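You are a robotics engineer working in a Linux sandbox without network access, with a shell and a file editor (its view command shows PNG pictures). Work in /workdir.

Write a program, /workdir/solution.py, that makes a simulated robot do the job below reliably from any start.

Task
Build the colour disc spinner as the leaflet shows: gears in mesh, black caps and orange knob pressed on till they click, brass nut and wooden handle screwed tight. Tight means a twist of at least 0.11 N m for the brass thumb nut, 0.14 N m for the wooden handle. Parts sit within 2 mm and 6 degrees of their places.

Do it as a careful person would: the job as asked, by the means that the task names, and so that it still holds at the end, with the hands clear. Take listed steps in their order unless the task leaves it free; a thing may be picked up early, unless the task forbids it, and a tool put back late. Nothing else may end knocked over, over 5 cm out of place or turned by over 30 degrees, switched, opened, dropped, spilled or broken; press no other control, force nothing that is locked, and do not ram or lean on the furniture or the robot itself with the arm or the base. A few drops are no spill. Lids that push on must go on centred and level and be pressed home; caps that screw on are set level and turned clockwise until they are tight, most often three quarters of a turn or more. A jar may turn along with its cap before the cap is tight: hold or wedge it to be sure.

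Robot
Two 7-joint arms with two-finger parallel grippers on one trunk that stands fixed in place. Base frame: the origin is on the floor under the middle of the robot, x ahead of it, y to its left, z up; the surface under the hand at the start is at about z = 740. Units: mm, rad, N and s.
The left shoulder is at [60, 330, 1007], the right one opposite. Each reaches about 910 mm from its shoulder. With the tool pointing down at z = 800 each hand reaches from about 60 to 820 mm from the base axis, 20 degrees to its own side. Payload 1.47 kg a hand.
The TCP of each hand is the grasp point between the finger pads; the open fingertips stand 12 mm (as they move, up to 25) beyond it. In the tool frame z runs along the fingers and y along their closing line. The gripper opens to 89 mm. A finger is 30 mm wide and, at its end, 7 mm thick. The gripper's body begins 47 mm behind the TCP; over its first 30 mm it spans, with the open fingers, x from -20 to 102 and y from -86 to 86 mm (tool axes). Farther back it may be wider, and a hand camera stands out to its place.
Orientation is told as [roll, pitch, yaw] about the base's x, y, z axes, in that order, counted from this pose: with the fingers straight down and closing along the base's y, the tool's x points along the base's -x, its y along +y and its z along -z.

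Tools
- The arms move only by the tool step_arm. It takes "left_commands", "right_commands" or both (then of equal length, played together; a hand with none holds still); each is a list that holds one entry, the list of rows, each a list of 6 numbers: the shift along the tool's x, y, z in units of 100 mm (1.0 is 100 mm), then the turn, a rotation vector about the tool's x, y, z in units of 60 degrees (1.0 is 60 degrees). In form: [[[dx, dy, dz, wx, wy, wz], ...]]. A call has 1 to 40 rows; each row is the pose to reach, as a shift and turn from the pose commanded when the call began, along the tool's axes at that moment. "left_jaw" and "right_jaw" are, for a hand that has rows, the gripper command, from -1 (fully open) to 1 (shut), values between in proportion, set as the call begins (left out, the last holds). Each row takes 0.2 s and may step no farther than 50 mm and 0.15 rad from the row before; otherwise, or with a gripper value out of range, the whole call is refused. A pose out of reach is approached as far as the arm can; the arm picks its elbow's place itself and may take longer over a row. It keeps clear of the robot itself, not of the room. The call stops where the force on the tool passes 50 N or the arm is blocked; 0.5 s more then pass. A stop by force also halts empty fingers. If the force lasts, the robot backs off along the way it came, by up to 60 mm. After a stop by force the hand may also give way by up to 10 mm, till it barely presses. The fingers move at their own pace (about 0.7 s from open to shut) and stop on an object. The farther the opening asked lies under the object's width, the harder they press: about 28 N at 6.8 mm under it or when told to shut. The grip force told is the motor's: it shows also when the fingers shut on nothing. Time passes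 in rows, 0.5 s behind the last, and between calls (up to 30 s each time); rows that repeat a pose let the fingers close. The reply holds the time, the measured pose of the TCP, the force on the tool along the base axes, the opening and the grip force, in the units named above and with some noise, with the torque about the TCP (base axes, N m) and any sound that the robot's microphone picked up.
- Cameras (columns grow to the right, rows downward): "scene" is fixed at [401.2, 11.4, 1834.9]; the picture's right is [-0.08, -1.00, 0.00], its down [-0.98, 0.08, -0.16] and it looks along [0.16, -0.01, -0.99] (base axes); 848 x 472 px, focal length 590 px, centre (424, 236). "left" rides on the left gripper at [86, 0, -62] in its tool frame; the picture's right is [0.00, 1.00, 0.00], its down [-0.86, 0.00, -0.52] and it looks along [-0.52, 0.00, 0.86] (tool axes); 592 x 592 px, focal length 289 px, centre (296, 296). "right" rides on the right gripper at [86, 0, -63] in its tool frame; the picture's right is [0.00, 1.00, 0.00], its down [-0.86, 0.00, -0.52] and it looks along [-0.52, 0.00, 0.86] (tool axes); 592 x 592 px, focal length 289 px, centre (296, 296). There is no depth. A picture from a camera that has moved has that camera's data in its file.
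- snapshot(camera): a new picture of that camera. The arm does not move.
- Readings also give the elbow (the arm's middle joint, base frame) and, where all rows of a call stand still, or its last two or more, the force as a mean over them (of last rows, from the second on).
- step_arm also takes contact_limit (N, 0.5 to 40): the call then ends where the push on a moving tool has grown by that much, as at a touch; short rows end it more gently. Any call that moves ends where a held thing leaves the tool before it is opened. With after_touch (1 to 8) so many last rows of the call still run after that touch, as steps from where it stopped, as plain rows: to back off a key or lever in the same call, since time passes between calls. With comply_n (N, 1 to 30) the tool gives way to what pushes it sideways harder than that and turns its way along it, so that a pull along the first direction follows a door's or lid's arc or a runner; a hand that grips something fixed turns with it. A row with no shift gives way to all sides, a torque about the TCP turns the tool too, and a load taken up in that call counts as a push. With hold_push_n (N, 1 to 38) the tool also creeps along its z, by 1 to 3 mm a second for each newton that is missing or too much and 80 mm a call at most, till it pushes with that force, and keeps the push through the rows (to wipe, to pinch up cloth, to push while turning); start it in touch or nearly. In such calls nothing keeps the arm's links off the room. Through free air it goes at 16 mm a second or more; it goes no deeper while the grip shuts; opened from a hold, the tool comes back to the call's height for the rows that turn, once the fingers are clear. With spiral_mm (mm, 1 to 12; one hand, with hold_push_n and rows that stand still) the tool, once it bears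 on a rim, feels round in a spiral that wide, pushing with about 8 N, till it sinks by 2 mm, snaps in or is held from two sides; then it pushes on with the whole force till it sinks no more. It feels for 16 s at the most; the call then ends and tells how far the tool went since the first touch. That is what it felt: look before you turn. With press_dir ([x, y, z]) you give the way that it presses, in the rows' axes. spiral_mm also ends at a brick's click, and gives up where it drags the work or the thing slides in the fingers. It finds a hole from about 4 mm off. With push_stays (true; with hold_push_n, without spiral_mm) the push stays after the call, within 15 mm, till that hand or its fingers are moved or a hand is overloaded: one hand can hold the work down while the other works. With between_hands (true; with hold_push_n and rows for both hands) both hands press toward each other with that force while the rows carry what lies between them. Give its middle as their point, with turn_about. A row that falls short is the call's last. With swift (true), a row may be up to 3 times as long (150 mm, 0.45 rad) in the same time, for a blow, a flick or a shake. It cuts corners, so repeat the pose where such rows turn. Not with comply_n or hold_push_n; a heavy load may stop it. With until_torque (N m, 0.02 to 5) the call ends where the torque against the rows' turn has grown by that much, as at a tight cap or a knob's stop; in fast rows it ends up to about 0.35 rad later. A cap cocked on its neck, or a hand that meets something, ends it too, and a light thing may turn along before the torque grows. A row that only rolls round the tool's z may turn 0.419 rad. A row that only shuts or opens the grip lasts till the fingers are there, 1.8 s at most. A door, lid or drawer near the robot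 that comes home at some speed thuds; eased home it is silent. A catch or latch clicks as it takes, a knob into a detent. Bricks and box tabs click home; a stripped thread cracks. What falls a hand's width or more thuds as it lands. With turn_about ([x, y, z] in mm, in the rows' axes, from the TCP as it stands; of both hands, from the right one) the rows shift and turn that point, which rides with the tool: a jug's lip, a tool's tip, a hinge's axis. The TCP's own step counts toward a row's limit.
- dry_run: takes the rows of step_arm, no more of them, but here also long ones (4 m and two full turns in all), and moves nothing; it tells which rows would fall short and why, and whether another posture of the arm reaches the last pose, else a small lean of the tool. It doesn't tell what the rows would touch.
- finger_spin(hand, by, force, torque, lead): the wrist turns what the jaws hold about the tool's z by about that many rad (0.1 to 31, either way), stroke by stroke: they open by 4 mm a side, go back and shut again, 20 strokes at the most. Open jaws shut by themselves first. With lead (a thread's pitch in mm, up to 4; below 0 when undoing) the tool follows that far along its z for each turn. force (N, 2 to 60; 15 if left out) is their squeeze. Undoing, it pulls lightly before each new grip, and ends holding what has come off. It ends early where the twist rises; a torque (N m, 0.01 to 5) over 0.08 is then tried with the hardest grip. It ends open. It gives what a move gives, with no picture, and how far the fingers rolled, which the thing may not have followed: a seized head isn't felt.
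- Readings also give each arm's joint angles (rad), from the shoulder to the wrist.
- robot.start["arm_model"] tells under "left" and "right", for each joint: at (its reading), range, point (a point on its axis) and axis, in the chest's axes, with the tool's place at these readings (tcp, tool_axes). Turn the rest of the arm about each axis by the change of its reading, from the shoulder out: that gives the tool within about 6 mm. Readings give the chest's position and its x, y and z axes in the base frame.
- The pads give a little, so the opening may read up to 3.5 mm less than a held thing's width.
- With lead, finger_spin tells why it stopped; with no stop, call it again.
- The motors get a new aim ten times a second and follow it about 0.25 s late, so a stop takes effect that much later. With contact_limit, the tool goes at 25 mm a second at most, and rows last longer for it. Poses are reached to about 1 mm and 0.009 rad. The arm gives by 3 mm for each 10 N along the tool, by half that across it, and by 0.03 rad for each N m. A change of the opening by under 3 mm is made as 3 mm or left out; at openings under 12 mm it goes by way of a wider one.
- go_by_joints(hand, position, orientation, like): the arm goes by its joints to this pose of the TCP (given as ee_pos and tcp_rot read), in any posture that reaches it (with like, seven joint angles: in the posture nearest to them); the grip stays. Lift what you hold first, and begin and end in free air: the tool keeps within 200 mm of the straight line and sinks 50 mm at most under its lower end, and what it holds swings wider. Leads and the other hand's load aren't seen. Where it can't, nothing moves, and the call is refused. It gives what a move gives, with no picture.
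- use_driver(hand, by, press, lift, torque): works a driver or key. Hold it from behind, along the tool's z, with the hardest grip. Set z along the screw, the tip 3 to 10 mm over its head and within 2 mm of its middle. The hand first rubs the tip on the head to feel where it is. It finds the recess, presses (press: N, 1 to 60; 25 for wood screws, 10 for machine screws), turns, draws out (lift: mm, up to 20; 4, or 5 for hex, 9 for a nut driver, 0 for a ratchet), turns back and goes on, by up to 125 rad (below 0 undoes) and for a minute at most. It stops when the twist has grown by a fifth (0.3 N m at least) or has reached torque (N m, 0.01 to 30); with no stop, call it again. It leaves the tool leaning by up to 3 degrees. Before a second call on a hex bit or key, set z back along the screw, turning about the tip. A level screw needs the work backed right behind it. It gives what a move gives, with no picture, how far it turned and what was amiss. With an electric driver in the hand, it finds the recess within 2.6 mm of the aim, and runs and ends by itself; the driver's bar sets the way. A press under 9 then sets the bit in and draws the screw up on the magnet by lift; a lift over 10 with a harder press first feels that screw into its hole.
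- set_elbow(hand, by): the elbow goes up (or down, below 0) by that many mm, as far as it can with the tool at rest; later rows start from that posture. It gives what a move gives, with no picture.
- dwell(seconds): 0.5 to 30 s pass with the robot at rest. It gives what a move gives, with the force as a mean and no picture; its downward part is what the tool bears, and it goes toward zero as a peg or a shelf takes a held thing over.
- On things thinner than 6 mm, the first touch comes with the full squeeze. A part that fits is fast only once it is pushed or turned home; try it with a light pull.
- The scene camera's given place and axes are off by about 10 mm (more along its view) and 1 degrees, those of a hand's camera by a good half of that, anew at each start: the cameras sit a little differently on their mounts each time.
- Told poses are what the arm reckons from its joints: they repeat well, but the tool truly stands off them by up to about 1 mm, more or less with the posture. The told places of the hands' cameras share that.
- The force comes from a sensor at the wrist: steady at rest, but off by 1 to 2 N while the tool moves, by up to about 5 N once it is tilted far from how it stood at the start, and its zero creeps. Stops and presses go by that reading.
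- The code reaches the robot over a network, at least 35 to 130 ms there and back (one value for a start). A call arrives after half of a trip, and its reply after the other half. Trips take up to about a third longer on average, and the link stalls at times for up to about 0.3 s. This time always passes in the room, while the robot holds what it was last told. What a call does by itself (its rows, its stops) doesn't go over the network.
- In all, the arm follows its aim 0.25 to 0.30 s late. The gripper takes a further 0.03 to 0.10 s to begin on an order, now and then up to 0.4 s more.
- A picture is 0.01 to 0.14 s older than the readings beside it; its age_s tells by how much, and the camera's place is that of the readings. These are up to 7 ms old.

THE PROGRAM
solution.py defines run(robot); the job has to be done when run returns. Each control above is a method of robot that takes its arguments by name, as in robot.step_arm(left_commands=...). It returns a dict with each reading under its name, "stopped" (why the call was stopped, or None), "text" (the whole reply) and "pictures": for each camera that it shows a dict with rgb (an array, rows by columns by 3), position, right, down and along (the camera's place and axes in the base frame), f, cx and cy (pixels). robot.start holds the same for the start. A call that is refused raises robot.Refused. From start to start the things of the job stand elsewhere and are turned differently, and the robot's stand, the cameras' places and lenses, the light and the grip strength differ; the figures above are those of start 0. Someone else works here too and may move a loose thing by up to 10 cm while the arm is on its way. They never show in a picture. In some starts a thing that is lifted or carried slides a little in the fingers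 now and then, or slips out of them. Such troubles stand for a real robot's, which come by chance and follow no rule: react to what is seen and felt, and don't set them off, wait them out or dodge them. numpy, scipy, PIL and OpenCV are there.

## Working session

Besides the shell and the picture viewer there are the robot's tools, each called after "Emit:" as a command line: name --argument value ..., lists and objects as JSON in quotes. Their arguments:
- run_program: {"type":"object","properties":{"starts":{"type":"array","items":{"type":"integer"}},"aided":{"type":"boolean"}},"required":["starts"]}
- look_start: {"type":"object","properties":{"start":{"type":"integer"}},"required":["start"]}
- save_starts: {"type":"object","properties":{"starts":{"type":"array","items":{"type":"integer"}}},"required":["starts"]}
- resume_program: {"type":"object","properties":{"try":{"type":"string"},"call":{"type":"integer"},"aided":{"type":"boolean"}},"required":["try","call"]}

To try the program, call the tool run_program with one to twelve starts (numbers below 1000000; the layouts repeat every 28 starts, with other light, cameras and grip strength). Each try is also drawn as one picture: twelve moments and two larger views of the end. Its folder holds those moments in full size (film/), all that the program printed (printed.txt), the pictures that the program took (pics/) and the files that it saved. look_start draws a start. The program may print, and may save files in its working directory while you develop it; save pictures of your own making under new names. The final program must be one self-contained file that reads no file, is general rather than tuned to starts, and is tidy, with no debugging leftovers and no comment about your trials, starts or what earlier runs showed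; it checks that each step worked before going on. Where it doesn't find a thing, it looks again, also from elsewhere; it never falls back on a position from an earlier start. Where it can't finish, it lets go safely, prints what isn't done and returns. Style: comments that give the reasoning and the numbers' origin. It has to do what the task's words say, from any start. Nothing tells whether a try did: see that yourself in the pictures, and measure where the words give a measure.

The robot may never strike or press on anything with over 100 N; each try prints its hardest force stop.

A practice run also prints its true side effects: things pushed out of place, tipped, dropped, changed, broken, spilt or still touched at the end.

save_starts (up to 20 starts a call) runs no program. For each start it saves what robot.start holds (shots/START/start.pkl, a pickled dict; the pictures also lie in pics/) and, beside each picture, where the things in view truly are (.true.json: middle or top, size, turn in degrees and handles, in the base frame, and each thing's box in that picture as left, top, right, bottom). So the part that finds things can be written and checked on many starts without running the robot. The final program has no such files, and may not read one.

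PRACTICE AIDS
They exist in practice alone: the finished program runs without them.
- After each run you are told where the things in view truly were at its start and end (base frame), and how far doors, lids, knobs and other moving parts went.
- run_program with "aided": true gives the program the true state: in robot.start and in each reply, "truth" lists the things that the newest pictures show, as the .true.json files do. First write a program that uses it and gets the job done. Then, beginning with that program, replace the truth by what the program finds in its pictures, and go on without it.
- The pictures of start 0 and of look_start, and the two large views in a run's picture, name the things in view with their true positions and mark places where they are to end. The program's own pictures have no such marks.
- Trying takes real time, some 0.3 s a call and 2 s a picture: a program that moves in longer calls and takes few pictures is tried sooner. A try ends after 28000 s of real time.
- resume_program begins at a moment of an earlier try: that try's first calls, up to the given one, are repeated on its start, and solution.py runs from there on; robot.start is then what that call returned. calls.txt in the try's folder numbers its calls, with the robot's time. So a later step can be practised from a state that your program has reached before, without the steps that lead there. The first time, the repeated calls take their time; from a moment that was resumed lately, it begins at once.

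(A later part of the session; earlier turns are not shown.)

```bash
cd /workdir; wc -l src/*.py; ls runs | tail -30; cat dev/mk.sh; cat dev/debug.py
```

```text
   112 src/10_geometry.py
   271 src/20_camera.py
   179 src/30_shapes.py
   108 src/35_kit.py
   270 src/40_find.py
   181 src/50_hand.py
    81 src/55_room.py
   155 src/60_grasp.py
   191 src/70_bench.py
   605 src/80_job.py
  2153 total
020_start5
020_start6
020_start7
020_start8
021_start10
021_start19
021_start2
021_start22
021_start25
021_start4
021_start5
021_start6
021_start7
022_start13
022_start15
022_start16
022_start17
022_start18
022_start20
022_start21
022_start4
022_start6
023_start23
023_start24
023_start26
023_start27
023_start30
023_start38
023_start44
023_start62
#!/bin/bash
# dev/mk.sh [extra files]: solution.py with the debug wrapper
cd /workdir; cat src/*.py dev/debug.py "$@" > solution.py; python -m py_compile solution.py


# ======== DEV ONLY ========
import pickle, time as _time, traceback
np.set_printoptions(precision=2, suppress=True, linewidth=200)
_D = dict(n=0, calls=0, job=None, log=open('log.txt', 'w'), ctx='')
def _log(*a):
    j = _D['job']; print(f"[{j.link.readings['time'] if j else 0:6.1f} #{_D['calls']}]", *a, file=_D['log'], flush=True)
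_call = Link.call
def call(self, name, **a):
    _D['calls'] += 1
    r = _call(self, name, **a)
    h = a.get('hand') or a.get('camera') or ('left' if 'left_commands' in a else 'right')
    if name == 'snapshot':
        _D['truth'] = r.get('truth'); return r
    s = r.get('stopped') or ''
    notes = [l[:160] for l in r['text'].split('\n') if not l.startswith(('left_', 'right_', 'chest', 'time')) and 'joints allow' not in l and 'stops so far' not in l and l != s and not l.startswith('stopped')]
    opts = {k: v for k, v in a.items() if 'commands' not in k and 'jaw' not in k and k != 'hand'}
    _log('     ', name[:4], h[0], len(a[h + '_commands'][0]) if name == 'step_arm' else '', opts or '', np.array(r[h + '_ee_pos']), np.round(np.array(r[h + '_tcp_rot']) / DEG, 1), 'gap', r[h + '_finger_gap'], 'F', np.array(r[h + '_contact_force']), 'q', np.round(r[h + '_joint angles'], 1), 'E', np.round(r[h + '_elbow'][1:]), 'TOUCH' if 'changed by as much' in s else s[:200], notes or '')
    return r
Link.call = call
def _dump(things): return [(t.kind.name, t.pose.p, t.pose.R, t.mounted, t.propped) for t in things]
_shoot = Hand.shoot
def shoot(self):
    pic, pose, gap = _shoot(self); j = _D['job']; n = _D['n']; _D['n'] += 1
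    d = {k: pic[k] for k in ('f', 'cx', 'cy')}
    d.update(png=cv2.imencode('.png', pic['rgb'])[1], p=pose.p, R=pose.R, gap=gap, hand=self.name, truth=_D.get('truth'), mount=(self.mount.p, self.mount.R), gains=self.gains, ctx=_D['ctx'], things=_dump(j.things), held=self.part and (self.part.kind.name, self.hold.grip.p, self.hold.grip.R), call=_D['calls'])
    pickle.dump(d, open(f'v{n:03d}.pkl', 'wb')); _log('      view', n, _D['ctx'])
    return pic, pose, gap
Hand.shoot = shoot
def _true(t):
    key = {'short white spacer': 'white', 'tall grey spacer': 'grey', 'black cap': 'cap', 'orange knob': 'knob', 'brass nut': 'nut', 'wooden handle': 'handle', 'base': 'spinner base'}.get(t.kind.name, t.kind.name)
    ts = [q for q in _D.get('truth') or [] if key in q['name']]
    if not ts: return ''
    q = min(ts, key=lambda q: norm(t.middle - q['centre']))
    return f"| true d={t.middle - q['centre']} tilt {q['tilt']} yaw {q['yaw']} foot {q['foot_top_z'][0]}"
def _desc(t): return f"{t.kind.name} {t.middle} tilt {t.pose.tilt / DEG:.0f} az {bearing(t.pose.axis) / DEG:.0f} yaw {t.pose.yaw / DEG:.1f} s={t.score:.2f}{' propped' * t.propped}"
def _wrap(cls, name, before=None, after=None):
    f = getattr(cls, name)
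    def g(self, *a, **k):
        old = _D['ctx']; _D['ctx'] = name if name not in ('advance', 'attempt') else old
        if before: _log(name, before(self, *a, **k))
        t = _time.process_time()
        try: r = f(self, *a, **k)
        except Trouble as e:
            _log('  !!', name, e); raise
        finally: _D['ctx'] = old
        if after: _log('  ->', name, after(self, r, *a, **k), f'cpu {_time.process_time() - t:.1f}')
        return r
    setattr(cls, name, g)
_wrap(Job, 'attempt', lambda s, n, a: '=========== ' + n)
_wrap(Bench, 'survey', lambda s, *a: '', lambda s, r, *a: ''.join('\n        ' + _desc(t) for t in s.things) + ''.join(f'\n        mount {h.name} {h.mount.p - MOUNT.p} {turn_vector(h.mount.R @ MOUNT.R.T) / DEG}' for h in s.hands))
_wrap(Bench, 'inspect', lambda s, h, p: _desc(p), lambda s, r, h, p: _desc(p) + _true(p))
_wrap(Job, 'take_base', lambda s: '')
_wrap(Job, 'carry_base', lambda s: '', lambda s, r: _desc(s.base) + _true(s.base))
_wrap(Job, 'take', lambda s, h, p, T, o, g: f"{h.name} {T.p} off-vertical {angle_between(T.axis, -UP) / DEG:.0f} grip {o.grip.p} slant {o.grip.axis} lean {o.lean and round(o.lean / DEG)} cost {o.cost:.1f} gap {g}")
_wrap(Job, 'stage', lambda s, h, **k: k)
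_wrap(Job, 'make_room', lambda s, p: _desc(p))
_wrap(Job, 'push_away', lambda s, h, t, p: _desc(t))
_wrap(Job, 'aim_at', lambda s, h, x, y: f'yaw {y / DEG:.0f} grip {h.hold.grip.p} {h.hold.grip.axis[:2] / DEG} {h.hold.grip.yaw / DEG:.1f} pin {s.pin(x)}', lambda s, r, h, x, y: f'grip {h.hold.grip.p} {h.hold.grip.axis[:2] / DEG} {h.hold.grip.yaw / DEG:.1f} pin {s.pin(x)} base yaw {s.base.pose.yaw / DEG:.2f}' + _true(Thing(h.part.kind, h.pose @ h.hold.grip)))
_wrap(Job, 'slide_on', lambda s, h, x, y, z, n: f'to {z:.1f}', lambda s, r, h, x, y, z, n: f'underside {(h.pose @ h.hold.grip).p} above {(h.pose @ h.hold.grip).p[2] - z:.1f}')
_wrap(Job, 'refit_mounted', None, lambda s, r, p, v, o, hs: f'{p.kind.name} d={r.pose.p - p.pose.p} yaw {p.pose.yaw / DEG:.1f}->{r.pose.yaw / DEG:.1f} s={r.score:.2f} ' + _true(p))
_wrap(Job, 'confirm', lambda s, x, z: f'fast {s.placed[2]}')
_wrap(Job, 'take_off', lambda s, h, p, x, z: _desc(p))
_fit = fit
def fit(shape, pose, views, *a, **k):
    r = _fit(shape, pose, views, *a, **k)
    if isinstance(shape, Group): _log('      basefit', r.pose.p, f'{r.pose.yaw / DEG:.2f} s={r.score:.2f}')
    elif _D['ctx'] == 'aim_at' and 'pivot' in k: _log('      gripfit', (views[0].tool.inverse() @ r.pose).p, (views[0].tool.inverse() @ r.pose).axis[:2] / DEG, f's={r.score:.2f}')
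    elif _D['ctx'] == 'take': _log('      hoverfit', r.pose.p - pose.p, f's={r.score:.2f} weakest {r.weakest:.2f}')
    return r
_init = Job.__init__
def init(self, robot): _init(self, robot); _D['job'] = self
Job.__init__ = init
_run = run
def run(robot):
    try: _run(robot)
    except Exception:
        _log(traceback.format_exc()); raise
    _log('end')
```

```bash
cd /workdir; cat src/80_job.py
```

```text
# ---------------------------------------------------------------------------------------------
# The job
# ---------------------------------------------------------------------------------------------

# The leaflet's steps: the part, its pin (None: the crank pin), and the height of its underside
# over the base's when it is home.
STEPS = [(HANDLE, STUD, PLATE), (GREY, AXLE1, PLATE), (WHITE, AXLE2, PLATE), (WHITE, AXLE3, PLATE),
         (YELLOW, AXLE2, 32), (GREEN, AXLE3, 32), (RED, AXLE1, 42), (CAP, AXLE1, 63),
         (CAP, AXLE2, 63), (KNOB, None, 50.5), (DISC, AXLE3, 79.5), (NUT, AXLE3, 95)]
PIN_NAMES = {STUD: "the stud", AXLE1: "the first axle", AXLE2: "the middle axle",
             AXLE3: "the long axle", None: "the crank pin"}
# Pitch (M8 and M6 threads) and the twist to reach: some 40 % over what the task calls tight.
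THREADS = {HANDLE: (1.25, 0.2), NUT: (1.0, 0.16)}
MATES = {GREEN: YELLOW, RED: YELLOW, KNOB: RED, DISC: GREEN}    # whose turn a part has to follow


def upright(grip, spot, yaw, spin=None, period=0.0):
    """The tool pose, near this yaw, that holds a part upright with its underside at a spot and,
    if given, with the part's own yaw at spin (give or take its period)."""
    R = attitude(yaw)
    R = turn(swing(R @ grip.axis, UP)) @ R
    if spin is not None:
        R = turn(UP * wrap(spin - bearing(R @ grip.R[:, 0]), period)) @ R
    return Pose(spot - R @ grip.p, R)


class Job(Bench):
    def __init__(self, robot):
        super().__init__(robot)
        self.failed = []         # tool poses of the present step that did not work
        self.pushed = []         # where boards or the tray stood before each push
        self.placed = None       # (hand, part, fast): let go at its pin, and not yet checked

    # ---- Taking hold and letting go ----

    def close_on(self, hand, part, pose, hold):
        """Goes down to a grasp, shuts the fingers and checks that the part is between them."""
        if hand.move(pose, step=4, contact_limit=5):
            short = norm(hand.pose.p - pose.p)
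            if short > 2:
                raise Trouble(f"the fingers met something {short:.0f} mm short of the grasp")
            hand.shift(0.7 * UP)
        hand.set_gap(0)
        gap = hand.gap
        if abs(gap - hold.width) > 3.5:
            hand.set_gap(min(max(gap, hold.width) + 6, WIDE))
            raise Trouble(f"the fingers shut to {gap:.0f} mm instead of {hold.width:.0f} mm")
        grip = hold.grip.shifted(hand.pose.local(pose.p) * (1, 0, 1))
        hand.part, hand.hold = part, Hold(grip, hold.width, hold.lean, hold.cost)
        self.things.remove(part)
        part.mounted, part.tries = False, 0

    @contextmanager
    def trying(self, pose):
        """Notes a pose at which there was trouble, so that the next try takes another."""
        try:
            yield
        except Trouble:
            self.failed.append(pose)
            raise

    def let_go(self, hand, spare=14):
        """Opens the fingers and notes the part where the hand left it."""
        part, hold = hand.part, hand.hold
        part.pose, hand.part = hand.pose @ hold.grip, None
        self.things.append(part)
        hand.set_gap(min(hold.width + spare, WIDE))
        return part

    def stand_down(self, hand, pose, floor=CRUISE):
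        """Lowers what the hand carries till the table takes it, at about this pose."""
        self.fly(hand, pose.shifted(30 * UP), floor=floor)
        hand.move(pose.shifted(-8 * UP), step=2.5, contact_limit=3)
        self.check_grip(hand)
        part = self.let_go(hand)
        self.rise(hand, (part.pose @ part.kind.shape.hull)[:, 2].max() - TABLE + 20)

    @staticmethod
    def check_grip(hand):
        if hand.lost_it:
            raise Trouble("it slipped out of the fingers")

    # ---- The base ----

    def carry_base(self):
        """Brings the base to the bare strip in front of the robot, where both hands reach it at
        any yaw. It is taken by its two short axles, which flank its middle."""
        hand = self.holder or self.take_base()
        cloud = part_cloud(BASE, Pose([0, 0, 0]))
        places = [Pose([x, 0, TABLE], turn(UP * np.pi / 2)) for x in (370, 345, 320, 295)]
        place = max(places, key=lambda p: clearance(p.shifted(60 * X + 3 * UP), cloud, self.things, 3))
        self.stand_down(hand, place @ hand.hold.grip.inverse(), floor=0)
        self.base.pose = Pose(at_height(self.base.pose.p, TABLE), turn(UP * self.base.pose.yaw))
        if not self.refit_base([hand.look()], reach=9):
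            self.stale = True

    def take_base(self):
        base, width = self.base, AXLE2 - AXLE1 + 10
        # With the fingertips 43 mm up, the gripper's links pass over the long axle.
        middle = vec((AXLE1 + AXLE2) / 2, 0, 43 + pad_end(width))
        grips = [Pose(middle, attitude(yaw)).inverse() for yaw in (np.pi / 2, -np.pi / 2)]

        def merit(hand, grip):
            pose = base.pose @ grip.inverse()
            return (100 * (hand.reaches(pose) and hand.reaches(pose.shifted(45 * UP)))
                    + clearance(pose, hand_cloud(85), self.besides(base), 25)
                    - hand.strain(pose)[0] / 50 - hand.strain(pose)[1]
                    - 10 * repeats(pose, self.failed))

        hand, grip = max(((h, g) for h in self.hands for g in grips), key=lambda way: merit(*way))
        with self.trying(base.pose @ grip.inverse()):
            self.fly(hand, (base.pose @ grip.inverse()).shifted(45 * UP), 85)
            if not self.refit_base([hand.look()], reach=6):
                self.stale = True
                raise Trouble("it isn't where it was")
            pose = base.pose @ grip.inverse()
            hand.move(pose.shifted(35 * UP))
            self.close_on(hand, base, pose, Hold(grip, width, None, 0))
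        hand.shift(35 * UP, step=7)                   # clear of the boards and of what lies flat
        self.check_grip(hand)
        return hand

    # ---- Loose parts ----

    def pick(self, part):
        """Takes a loose part in the best way there is; False if there is none."""
        hands = self.hands_for(part.middle)
        part.tries += 1
        if part.tries > 4:
            self.refute(part, f"what looks like it at {part.middle.round()} can't be taken")
        self.inspect(hands[0], part)
        for hand in hands:
            if grasp := choose_grasp(hand, part, self.things, self.failed):
                with self.trying(grasp[0]):
                    self.take(hand, part, *grasp)
                hand.shift(45 * retreat(grasp[0]), step=10)
                self.check_grip(hand)
                return True
        return False

    def take(self, hand, part, pose, hold, gap):
        back = retreat(pose)
        if part.kind.period:     # the hold doesn't say where the teeth are
            hold = Hold(pose.inverse() @ part.pose, hold.width, hold.lean, hold.cost)
        self.fly(hand, pose.shifted(45 * back), gap)
        others = in_front(self.besides(part), part.middle)
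        seen = refine(part.kind, part.pose, [hand.look()], others, part.propped)
        shift = seen.middle - part.middle
        if seen.score < 0.2 or norm(shift) > 4:
            raise Trouble("it doesn't look as expected from over the grasp")
        if not part.propped:     # else one picture can't tell a shift from a rise
            pose = pose.shifted(flat(shift))
        hand.move(pose.shifted(35 * back))
        self.close_on(hand, part, pose, hold)

    def stage(self, hand, aside=0):
        """Sets a part down on the bare table, stood up or turned, to be taken anew. The fingers
        point toward the robot's middle, which keeps the wrist off the table and off its stops.
        aside: how much farther out to put a part whose turn hasn't come."""
        kind, grip = hand.part.kind, hand.hold.grip
        R = attitude(80 * DEG * hand.side, hand.hold.lean)
        cloud = self.cloud(hand, hand.hold.width + 14)
        offset = at_height(R @ (grip @ kind.middle), (grip @ kind.shape.hull @ R[2]).min())
        spots = [vec(x, (y + aside) * hand.side, TABLE)
                 for y in (260, 310, 360) for x in (370, 325, 280)]

        def merit(spot):
            pose = Pose(spot - offset, R)
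            return (min([90] + [t.distance(spot + 8 * UP) for t in self.things]) / 6
                    + clearance(pose.shifted(15 * UP), cloud, self.things, 12)
                    - 4 * repeats(pose, self.failed))

        pose = Pose(max(spots, key=merit) - offset, R)
        with self.trying(pose):
            self.stand_down(hand, pose)

    def make_room(self, part):
        """Clears away a thing that keeps the fingers from a part, if possible one whose going
        frees it: another part is taken up, a board or the tray is pushed aside."""
        hand, hull = self.hands_for(part.middle)[0], part.pose @ part.kind.shape.hull

        def movable(thing):
            if thing.kind in (BOARD, TRAY):
                return thing.outside(part.middle) > -10 and self.leeway(thing) > 8
            return (thing.kind in KIT and not thing.mounted
                    and choose_grasp(hand, thing, self.things))

        around = [t for t in self.besides(part) if t.distance(hull).min() < 25]
        blockers = [t for t in around if movable(t)]
        if not blockers:
            shirts = [t for t in around if t.kind is SHIRT]
            if not shirts:
                self.refute(part, "the fingers can't get at it")
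            return self.things.remove(shirts[0])      # its outline is unsure, and cloth gives way
        blocker = min(blockers, key=lambda t: (not choose_grasp(hand, part, self.besides(t)),
                                               -self.leeway(t), t.distance(hull).min()))
        if blocker.kind not in KIT:
            self.push_away(hand, blocker, part.middle)
        elif not self.pick(blocker):
            raise Trouble(f"the {blocker.kind.name} is in the way")
        return None

    def leeway(self, slab):
        """How far a board or the tray may be pushed next. All its pushes, three at most, stay well
        under the 50 mm that the task allows."""
        moved = [d for p in self.pushed if (d := norm(slab.pose.p - p)) < 60]
        return min(22, 42 - max(moved, default=0)) * (len(moved) < 3)

    def push_away(self, hand, slab, spot):
        """Pushes a board or the tray away from a spot, with shut fingers on the edge that faces
        it. Fingers that lean away from the shoulder reach farther."""
        local, halves = slab.pose.local(spot), slab.kind.footprint[:2]
        i = np.argmax(np.abs(local[:2]) - halves)
        out, along = slab.pose.R[:, i] * np.sign(local[i]), slab.pose.R[:, 1 - i]
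        edge = slab.pose.p + out * halves[i] + UP * (slab.kind.height - 9)
        cloud, leans = hand_cloud(0), heading(hand.azimuth(edge) - np.pi / 2) * DEG
        axes = [turn(leans * lean) @ attitude(bearing(along) + yaw)
                for lean in (0, 10, 20) for yaw in (0, np.pi)]
        poses = [Pose(edge + out * away + along * aside - R[:, 2] * pad_end(0), R)
                 for aside in range(-80, 81, 10) for away in (12, 15, 18) for R in axes]

        def merit(pose):         # things count singly, as the soft cloth may have to be brushed
            if not hand.reaches(pose.shifted(45 * UP)):
                return -np.inf
            room = sum(clearance(pose, cloud, [t], 3) for t in near(self.things, edge, 200))
            swept = clearance(pose.shifted(-26 * out), cloud, self.besides(slab), 0)
            return (room + swept / 10 - norm(pose.p - edge) / 60 - angle_between(pose.axis, -UP)
                    - 2 * repeats(pose, self.failed))

        pose = max(poses, key=merit)
        way = min(slab.distance(pose @ points).min() for points in cloud) + self.leeway(slab)
        with self.trying(pose):
            self.fly(hand, pose.shifted(45 * UP), 0)
            if hand.move(pose, step=3, contact_limit=5) and hand.pose.p[2] > pose.p[2] + 4:
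                raise Trouble(f"the fingers don't fit beside the {slab.kind.name}")
        self.pushed.append(slab.pose.p)
        self.stale = True
        hand.shift(-way * out, step=3, contact_limit=15)
        hand.shift(3 * out)
        self.rise(hand, CRUISE)

    # ---- Mounting ----

    def part(self, kind):
        return next(t for t in self.mounted if t.kind is kind)

    def pin(self, x):
        """The top of a pin."""
        if x is None:
            return self.part(RED).pose @ vec(CRANK, 0, 22)
        return self.base.pose @ vec(x, 0, TOP[x])

    def spin(self, kind):
        """The yaw at which a part drops into its mate; None if any will do. Gears mesh when, on
        the line between their axles, one is as far past a tooth as the other is short of a gap."""
        if kind is DISC:
            return self.part(GREEN).pose.yaw
        if kind not in (GREEN, RED):
            return None
        toward = self.base.pose.yaw + np.pi * (kind is RED)
        (mate_teeth, mate_phase), (own_teeth, own_phase) = (
            ((24, 0), (12, np.pi / 12)) if kind is GREEN else ((12, np.pi / 12), (30, 0)))
        past = (toward - self.part(YELLOW).pose.yaw - mate_phase) * mate_teeth
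        return toward + np.pi - own_phase + (past - np.pi) / own_teeth

    def over_pin(self, hand, x, z, yaw):
        kind = hand.part.kind
        return upright(hand.hold.grip, at_height(self.pin(x), z), yaw, self.spin(kind), kind.period)

    def lookout(self, hand, x, yaw):
        """A pose near a pin from which the camera sees its top past the part in the hand."""
        pose = self.over_pin(hand, x, self.pin(x)[2] + 14, yaw)
        pose = pose.shifted(-flat(pose.R[:, 0]) * min(hand.part.kind.footprint[:2]))
        while clearance(pose, self.cloud(hand), self.things, 10) < 10:
            pose = pose.shifted(5 * UP)
        return pose

    def choose_yaw(self, hand, x, z):
        """The hand's yaw that leaves the most room around a pin, with its last joint well off its
        stops. The crank is to point across the base, away from the caps and the handle; its pin
        shows best from outside, against the gear's face."""
        kind, cloud = hand.part.kind, hand_cloud(round(hand.hold.width + 10))
        around = near(self.things, self.pin(x), 200)

        def merit(yaw):
            pose = self.over_pin(hand, x, z + 3, yaw)
            crank = (pose @ hand.hold.grip if kind is not KNOB else self.part(RED).pose).R[:, 0]
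            return (clearance(pose, cloud, around, 8) - 100 * (not hand.reaches(pose))
                    - hand.strain(pose)[1] - 2 * repeats(pose, self.failed)
                    - 5 * abs(crank @ self.base.pose.R[:, 0]) * (kind is RED)
                    - 3 * angle_between(crank, pose.R[:, 0]) * (kind is KNOB))

        return max(np.arange(0, 360, 12) * DEG, key=merit)

    def refit_grip(self, hand, view):
        """Finds how the part sits in the fingers now. One picture tells distance poorly, so only
        its shift across the line of sight counts. Half a millimetre of that can be the grasp's
        error to the side; the rest is a slide along the pads, where its weight pulls."""
        kind, hold = hand.part.kind, hand.hold
        held, pivot, closing = view.tool @ hold.grip, UP * (kind.grip_to - 4), view.tool.R[:, 1]
        sight = unit(held @ pivot - view.camera.p)
        across = unit(np.cross(closing, sight))
        spins = [held.turned(held.axis * a * DEG) for a in ((0, -3, 3) if kind.period else (0,))]
        found = search(kind.shape, spins, grid((16, 3, 0), 0.7)[:, :2] @ [UP, sight], [view])
        free = 0.05 if kind.period else 1e-3
        result = max((fit(kind.shape, pose, [view], [2, 0.2, 2, free, 0.004, free], (2, 1.5, 1), (),
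                          np.c_[across, closing, sight], pivot) for pose in spins + found),
                     key=lambda f: f.score)
        if result.score < 0.25:
            hold.give_up()
            raise Trouble("it doesn't sit in the fingers as it was taken")
        seen, side = result.pose @ pivot - held @ pivot, unit(flat(across))
        aside = side * np.clip((seen @ across) * (across @ side), -0.5, 0.5)
        rise = (seen - aside) @ across / across[2]
        spare = pad_end(hold.width) - (hold.grip @ (UP * kind.grip_to))[2] - 5
        hold.grip = view.tool.inverse() @ result.pose.shifted(
            aside + rise * UP + closing * (seen @ closing) - seen)
        if not -max(spare, 2.5) < rise < 2.5:         # the pads should keep 5 mm of it
            hold.give_up()
            raise Trouble(f"it has slid by {abs(rise):.0f} mm in the fingers")

    def refit_mounted(self, part, view, others, heights):
        """Fits the height and turn of a part on its pin. heights: the rises to try."""
        kind = part.kind
        pitch = TWINS.get(kind, (kind.period, 1))[0]
        spins = np.arange(-pitch / 2, pitch / 2 + 1e-6, 1.2 / kind.footprint[0])
        starts = [part.pose.turned(UP * a) for a in spins]
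        found = search(kind.shape, starts, np.outer(heights, UP), [view], 2, others, kind.colours)
        spread = [0.3, 0.3, 2 if len(heights) > 1 else 0.1, 0.005, 0.005, 0.1]
        result = max((fit(kind.shape, pose, [view], spread, others=others)
                      for pose in found), key=lambda f: f.score)
        result.pose = untwin(kind, result.pose, [view], others)
        return result

    def aim_at(self, hand, x, yaw):
        """Sees the part, the pin and the part's mate in one picture, so that the errors of the
        arm and the camera mostly cancel."""
        kind, expected = hand.part.kind, self.pin(x)
        self.fly(hand, self.lookout(hand, x, yaw))
        self.check_grip(hand)
        view = hand.look()
        self.refit_grip(hand, view)
        held = [(kind.shape, view.tool @ hand.hold.grip)]
        if not self.refit_base([view], held, 4.5):
            hand.hold.give_up()
            self.stale = True
            raise Trouble("the base isn't where it was")
        if kind in MATES:
            mate = self.part(MATES[kind])
            others = in_front(self.besides(mate), mate.middle) + held
            result = self.refit_mounted(mate, view, others, [0])
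            if result.score < 0.25 or kind is KNOB and not find_crank(result.pose, [view], others):
                raise Trouble(f"the {mate.kind.name} isn't seen well enough")
            mate.pose = result.pose
        if norm(self.pin(x) - expected) > 10:
            raise Trouble("its pin has moved")

    def slide_on(self, hand, x, yaw, z, near_enough):
        """Lowers the part along its pin till its underside is at z. Bores leave 0.2 mm of play and
        the arm lands 0.5 mm off, so where the part catches on an edge, the hand rubs it round in
        widening circles under a push of 4 N, which is too light to drag the base."""
        for radius in (0.6, 1.1, 1.6, 2.1, None):
            lack = (hand.pose @ hand.hold.grip).p[2] - z
            hand.shift(-(lack + 2) * UP, step=2.5, contact_limit=3)
            height = (hand.pose @ hand.hold.grip).p[2]
            if height - z < near_enough or hand.lost_it:
                return
            if radius is None:
                raise Trouble(f"it catches {height - z:.0f} mm over its place")
            centred = self.over_pin(hand, x, height, yaw)
            twist = radius / 12 * bool(hand.part.kind.period)       # for teeth and the square
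            rub = [centred.turned(UP * twist * np.sin(2 * a), self.pin(x))
                   .shifted(radius * heading(a)) for a in np.arange(13) * np.pi / 6]
            hand.play(rub + [centred], hold_push_n=4)

    def press(self, hand, clicks):
        """Presses a cap or the knob home, and tells whether it clicked. The pads hold it up to
        about 20 N; for more the shut fingers press on its top."""
        for force in (10, 15):
            if self.link.clicks == clicks:
                hand.play([hand.aim] * 7, hold_push_n=force)
        part = self.let_go(hand, 10)
        if self.link.clicks == clicks:
            top = part.pose @ (UP * part.kind.height)
            self.rise(hand, top[2] - TABLE + 12)
            hand.move(Pose(top + UP * (pad_end(0) + 6), hand.aim.R), 0)
            hand.set_gap(0)
            hand.shift(-15 * UP, step=2, contact_limit=3)
            for force in (20, 32):
                if self.link.clicks == clicks:
                    hand.play([hand.aim] * 8, hold_push_n=force)
        return self.link.clicks > clicks

    def screw(self, hand):
        """Turns the handle or the nut clockwise, and tells whether the wrist felt the twist that
        makes it tight. A call turns it by some 18 rad, and the nut needs 37."""
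        lead, torque = THREADS[hand.part.kind]
        self.things.append(hand.part)                 # the strokes end open
        hand.part = None
        for _ in range(5):
            stopped = hand.use("finger_spin", by=28, force=15, torque=torque, lead=lead)
            if "torque asked for" in stopped or "hold nothing" in stopped:
                break
        hand.set_gap(hand.hold.width + 14)
        return "torque asked for" in stopped

    def fasten(self, hand, x, seat, clicks):
        """Screws, presses or just leaves a part that is down on its pin, and goes up from it."""
        part = hand.part
        if hand.lost_it or not part.kind.bore:
            self.let_go(hand, 10)
            fast = not part.kind.bore or self.link.clicks > clicks
        else:
            part.pose = hand.pose @ hand.hold.grip
            fast = self.screw(hand) if part.kind in THREADS else self.press(hand, clicks)
        part.pose = Pose(at_height(self.pin(x), TABLE + seat), turn(UP * part.pose.yaw))
        part.mounted, self.placed = True, (hand, part, fast)
        self.rise(hand, max(self.pin(x)[2] - TABLE + 8, seat + part.kind.height + 15))

    def mount(self, hand, x, seat):
        kind, hold, clicks = hand.part.kind, hand.hold, self.link.clicks
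        hold.tries += 1
        if hold.tries > 2:       # it may be upside down, or sit askew where that doesn't show
            return hold.give_up()
        # The long axle would meet the gripper's body, 47 mm behind the TCP, before a short spacer
        # is down. That is let go a little higher, and slides the rest by itself.
        low = max(TABLE + seat, self.pin(x)[2] + 6 - 47 - hold.grip.p[2])
        yaw = self.choose_yaw(hand, x, low)
        with self.trying(self.over_pin(hand, x, low, yaw)):
            self.aim_at(hand, x, yaw)
            top, height = self.pin(x)[2], (hand.aim @ hold.grip).p[2]
            hand.move(self.over_pin(hand, x, max(height, top + 10), yaw), step=20)
            hand.move(self.over_pin(hand, x, top + 3, yaw), step=8)
            self.check_grip(hand)
            # A thread takes hold soon after the pin's tip; a click is the last millimetre.
            self.slide_on(hand, x, yaw, low,
                          top - low - 3 if kind in THREADS else 3 if kind.bore else 2)
        return self.fasten(hand, x, seat, clicks)

    def confirm(self, x, seat):
        """Tells whether the part that was let go last is on its pin, down on its seat and fast.
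        One that is there but not home is taken off again."""
        hand, part, fast = self.placed
        kind, yaw, sights = part.kind, swing_and_yaw(hand.aim.R)[1], []
        if fast and kind in (CAP, KNOB):              # it clicks nowhere but home
            self.placed = None
            return True
        for aside in (0, 100, -100):
            view = self.look_at(hand, part.middle, kind.footprint[0], yaw + aside * DEG)
            if not self.refit_base([view], reach=9):
                self.stale = True
                raise Trouble("the base isn't where it was")
            part.pose = Pose(at_height(self.pin(x), self.base.pose.p[2] + seat), part.pose.R)
            rises = np.arange(-1, self.pin(x)[2] - part.pose.p[2] + 3)
            result = self.refit_mounted(part, view, in_front(self.besides(part), part.middle), rises)
            high = result.pose.p[2] - part.pose.p[2]
            if result.score > 0.25:
                sights.append((abs(high), result.pose))
                if abs(high) < 1.3:
                    break
        self.placed = None
        if not sights and not (fast and kind.bore):
            self.things.remove(part)
            self.stale = True
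            raise Trouble(f"it isn't to be seen on {PIN_NAMES[x]}")
        high, pose = min(sights, key=lambda sight: sight[0], default=(0, part.pose))
        if fast and high < 2:
            part.pose = Pose(part.pose.p, turn(UP * pose.yaw))
            return True
        part.pose, self.placed = pose, (hand, part, fast)
        print(f"{kind.name}: it sits {high:.1f} mm high" + " and isn't fast" * (not fast))
        self.take_off(hand, part, x, seat)
        return False

    def take_off(self, hand, part, x, seat):
        """Draws a part off its pin for another try. If a light pull doesn't free it, it has taken
        hold after all, and is driven home from there."""
        grasp = choose_grasp(hand, part, self.things, self.failed)
        if not grasp:
            raise Trouble("the fingers can't get at it")
        with self.trying(grasp[0]):
            self.take(hand, part, *grasp)
        self.placed = None
        if hand.shift(6 * UP, step=2, contact_limit=4):
            hand.shift(-10 * UP, step=2, contact_limit=3)
            self.fasten(hand, x, seat, -1)
        else:
            self.rise(hand, TOP[AXLE3] + 10)

    # ---- Going through the steps ----

    def attempt(self, name, action):
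        """Repeats an action till it reports that its step is done. After any trouble the hands go
        straight up, and the next round starts from what is then known."""
        self.failed, self.refuted, troubles = [], [], 0
        for _ in range(80):
            try:
                if action():
                    return
            except Trouble as trouble:
                print(f"{name}: {trouble}")
                troubles += 1
                self.recover()
                if troubles >= 20:
                    break
        raise Trouble(f"{name} could not be done")

    def recover(self):
        for hand in self.hands:
            if hand.part and hand.lost_it:
                hand.part, self.stale = None, True
            self.rise(hand, TOP[AXLE3] + 10)

    @property
    def holder(self):
        return next((hand for hand in self.hands if hand.part), None)

    def ready_base(self):
        """One round of work on the first step: find the base, or bring it near."""
        if self.stale and not self.holder:
            self.survey()
        elif self.holder or self.base.pose.p[0] > 400:
            self.carry_base()
        else:
            return True
        return False

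    def advance(self, kind, x, seat):
        """One round of work on a step: find the part, take it, turn it the right way up, mount it
        or check it."""
        hand = self.holder
        if hand and hand.part.kind is not kind:       # it was only in the way
            hand.hold.give_up()
            self.stage(hand, aside=190)
        elif hand and hand.hold.lean is not None:
            self.stage(hand)
        elif hand:
            self.mount(hand, x, seat)
        elif self.stale or not (self.placed or self.loose(kind)):
            self.survey(None if self.placed else kind)
            if not (self.placed or self.loose(kind)):
                raise Trouble("it is nowhere to be seen")
        elif self.placed:
            return self.confirm(x, seat)
        else:
            part = min(self.loose(kind), key=lambda t: t.middle[0])
            if not self.pick(part):
                self.make_room(part)
        return False

    def leave(self):
        """Sets down what is still held, and takes the hands away."""
        hand = self.holder
        if hand and hand.part is self.base:
            hand.shift(-(lowest(hand.aim, self.cloud(hand)) + 5) * UP, step=3, contact_limit=4)
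            self.let_go(hand)
        elif hand:
            hand.hold.give_up()
            self.stage(hand)
        for hand in self.hands:
            self.rise(hand, TOP[AXLE3] + 20)
        for hand in self.hands:
            self.park(hand)

    def look_over(self):
        """Takes the hands to where they see the spinner from both ends, well clear of it. Gives
        the parts that should show from there and don't."""
        views = []
        for hand in self.hands:
            self.travel(hand, Pose(at_height(self.base.pose.p, 900) + 270 * hand.side * Y,
                                   attitude(-90 * DEG * hand.side, 10 * DEG)), WIDE)
            views.append(hand.look())
        self.refit_base(views)
        return [part for part in self.mounted if not self.shows(part, views)]

    def shows(self, part, views):
        others = in_front(self.besides(part), part.middle)
        count = sum(len(part.kind.shape.edges(part.pose, view, others)[0]) for view in views)
        result = fit(part.kind.shape, part.pose, views, [0.5, 0.5, 0.5, 0.01, 0.01, 0.1], others=others)
        print(part.kind.name, count, round(result.score, 2), (result.pose.p - part.pose.p).round(1))
        return True


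def run(robot):
    job = Job(robot)
    to_do = [("base", job.ready_base)]
    to_do += [(f"{step[0].name} on {PIN_NAMES[step[1]]}", partial(job.advance, *step))
              for step in STEPS]
    try:
        for hand in job.hands:
            hand.untwist()
        while to_do:
            job.attempt(*to_do[0])
            to_do.pop(0)
        print("The spinner is built.")
    except Trouble as trouble:
        print(f"Stopped: {trouble}. Not done: {', '.join(name for name, _ in to_do)}.")
    try:
        job.leave()
        if not to_do:
            job.look_over()
    except Trouble as trouble:
        print(f"The hands could not be put away: {trouble}")
```

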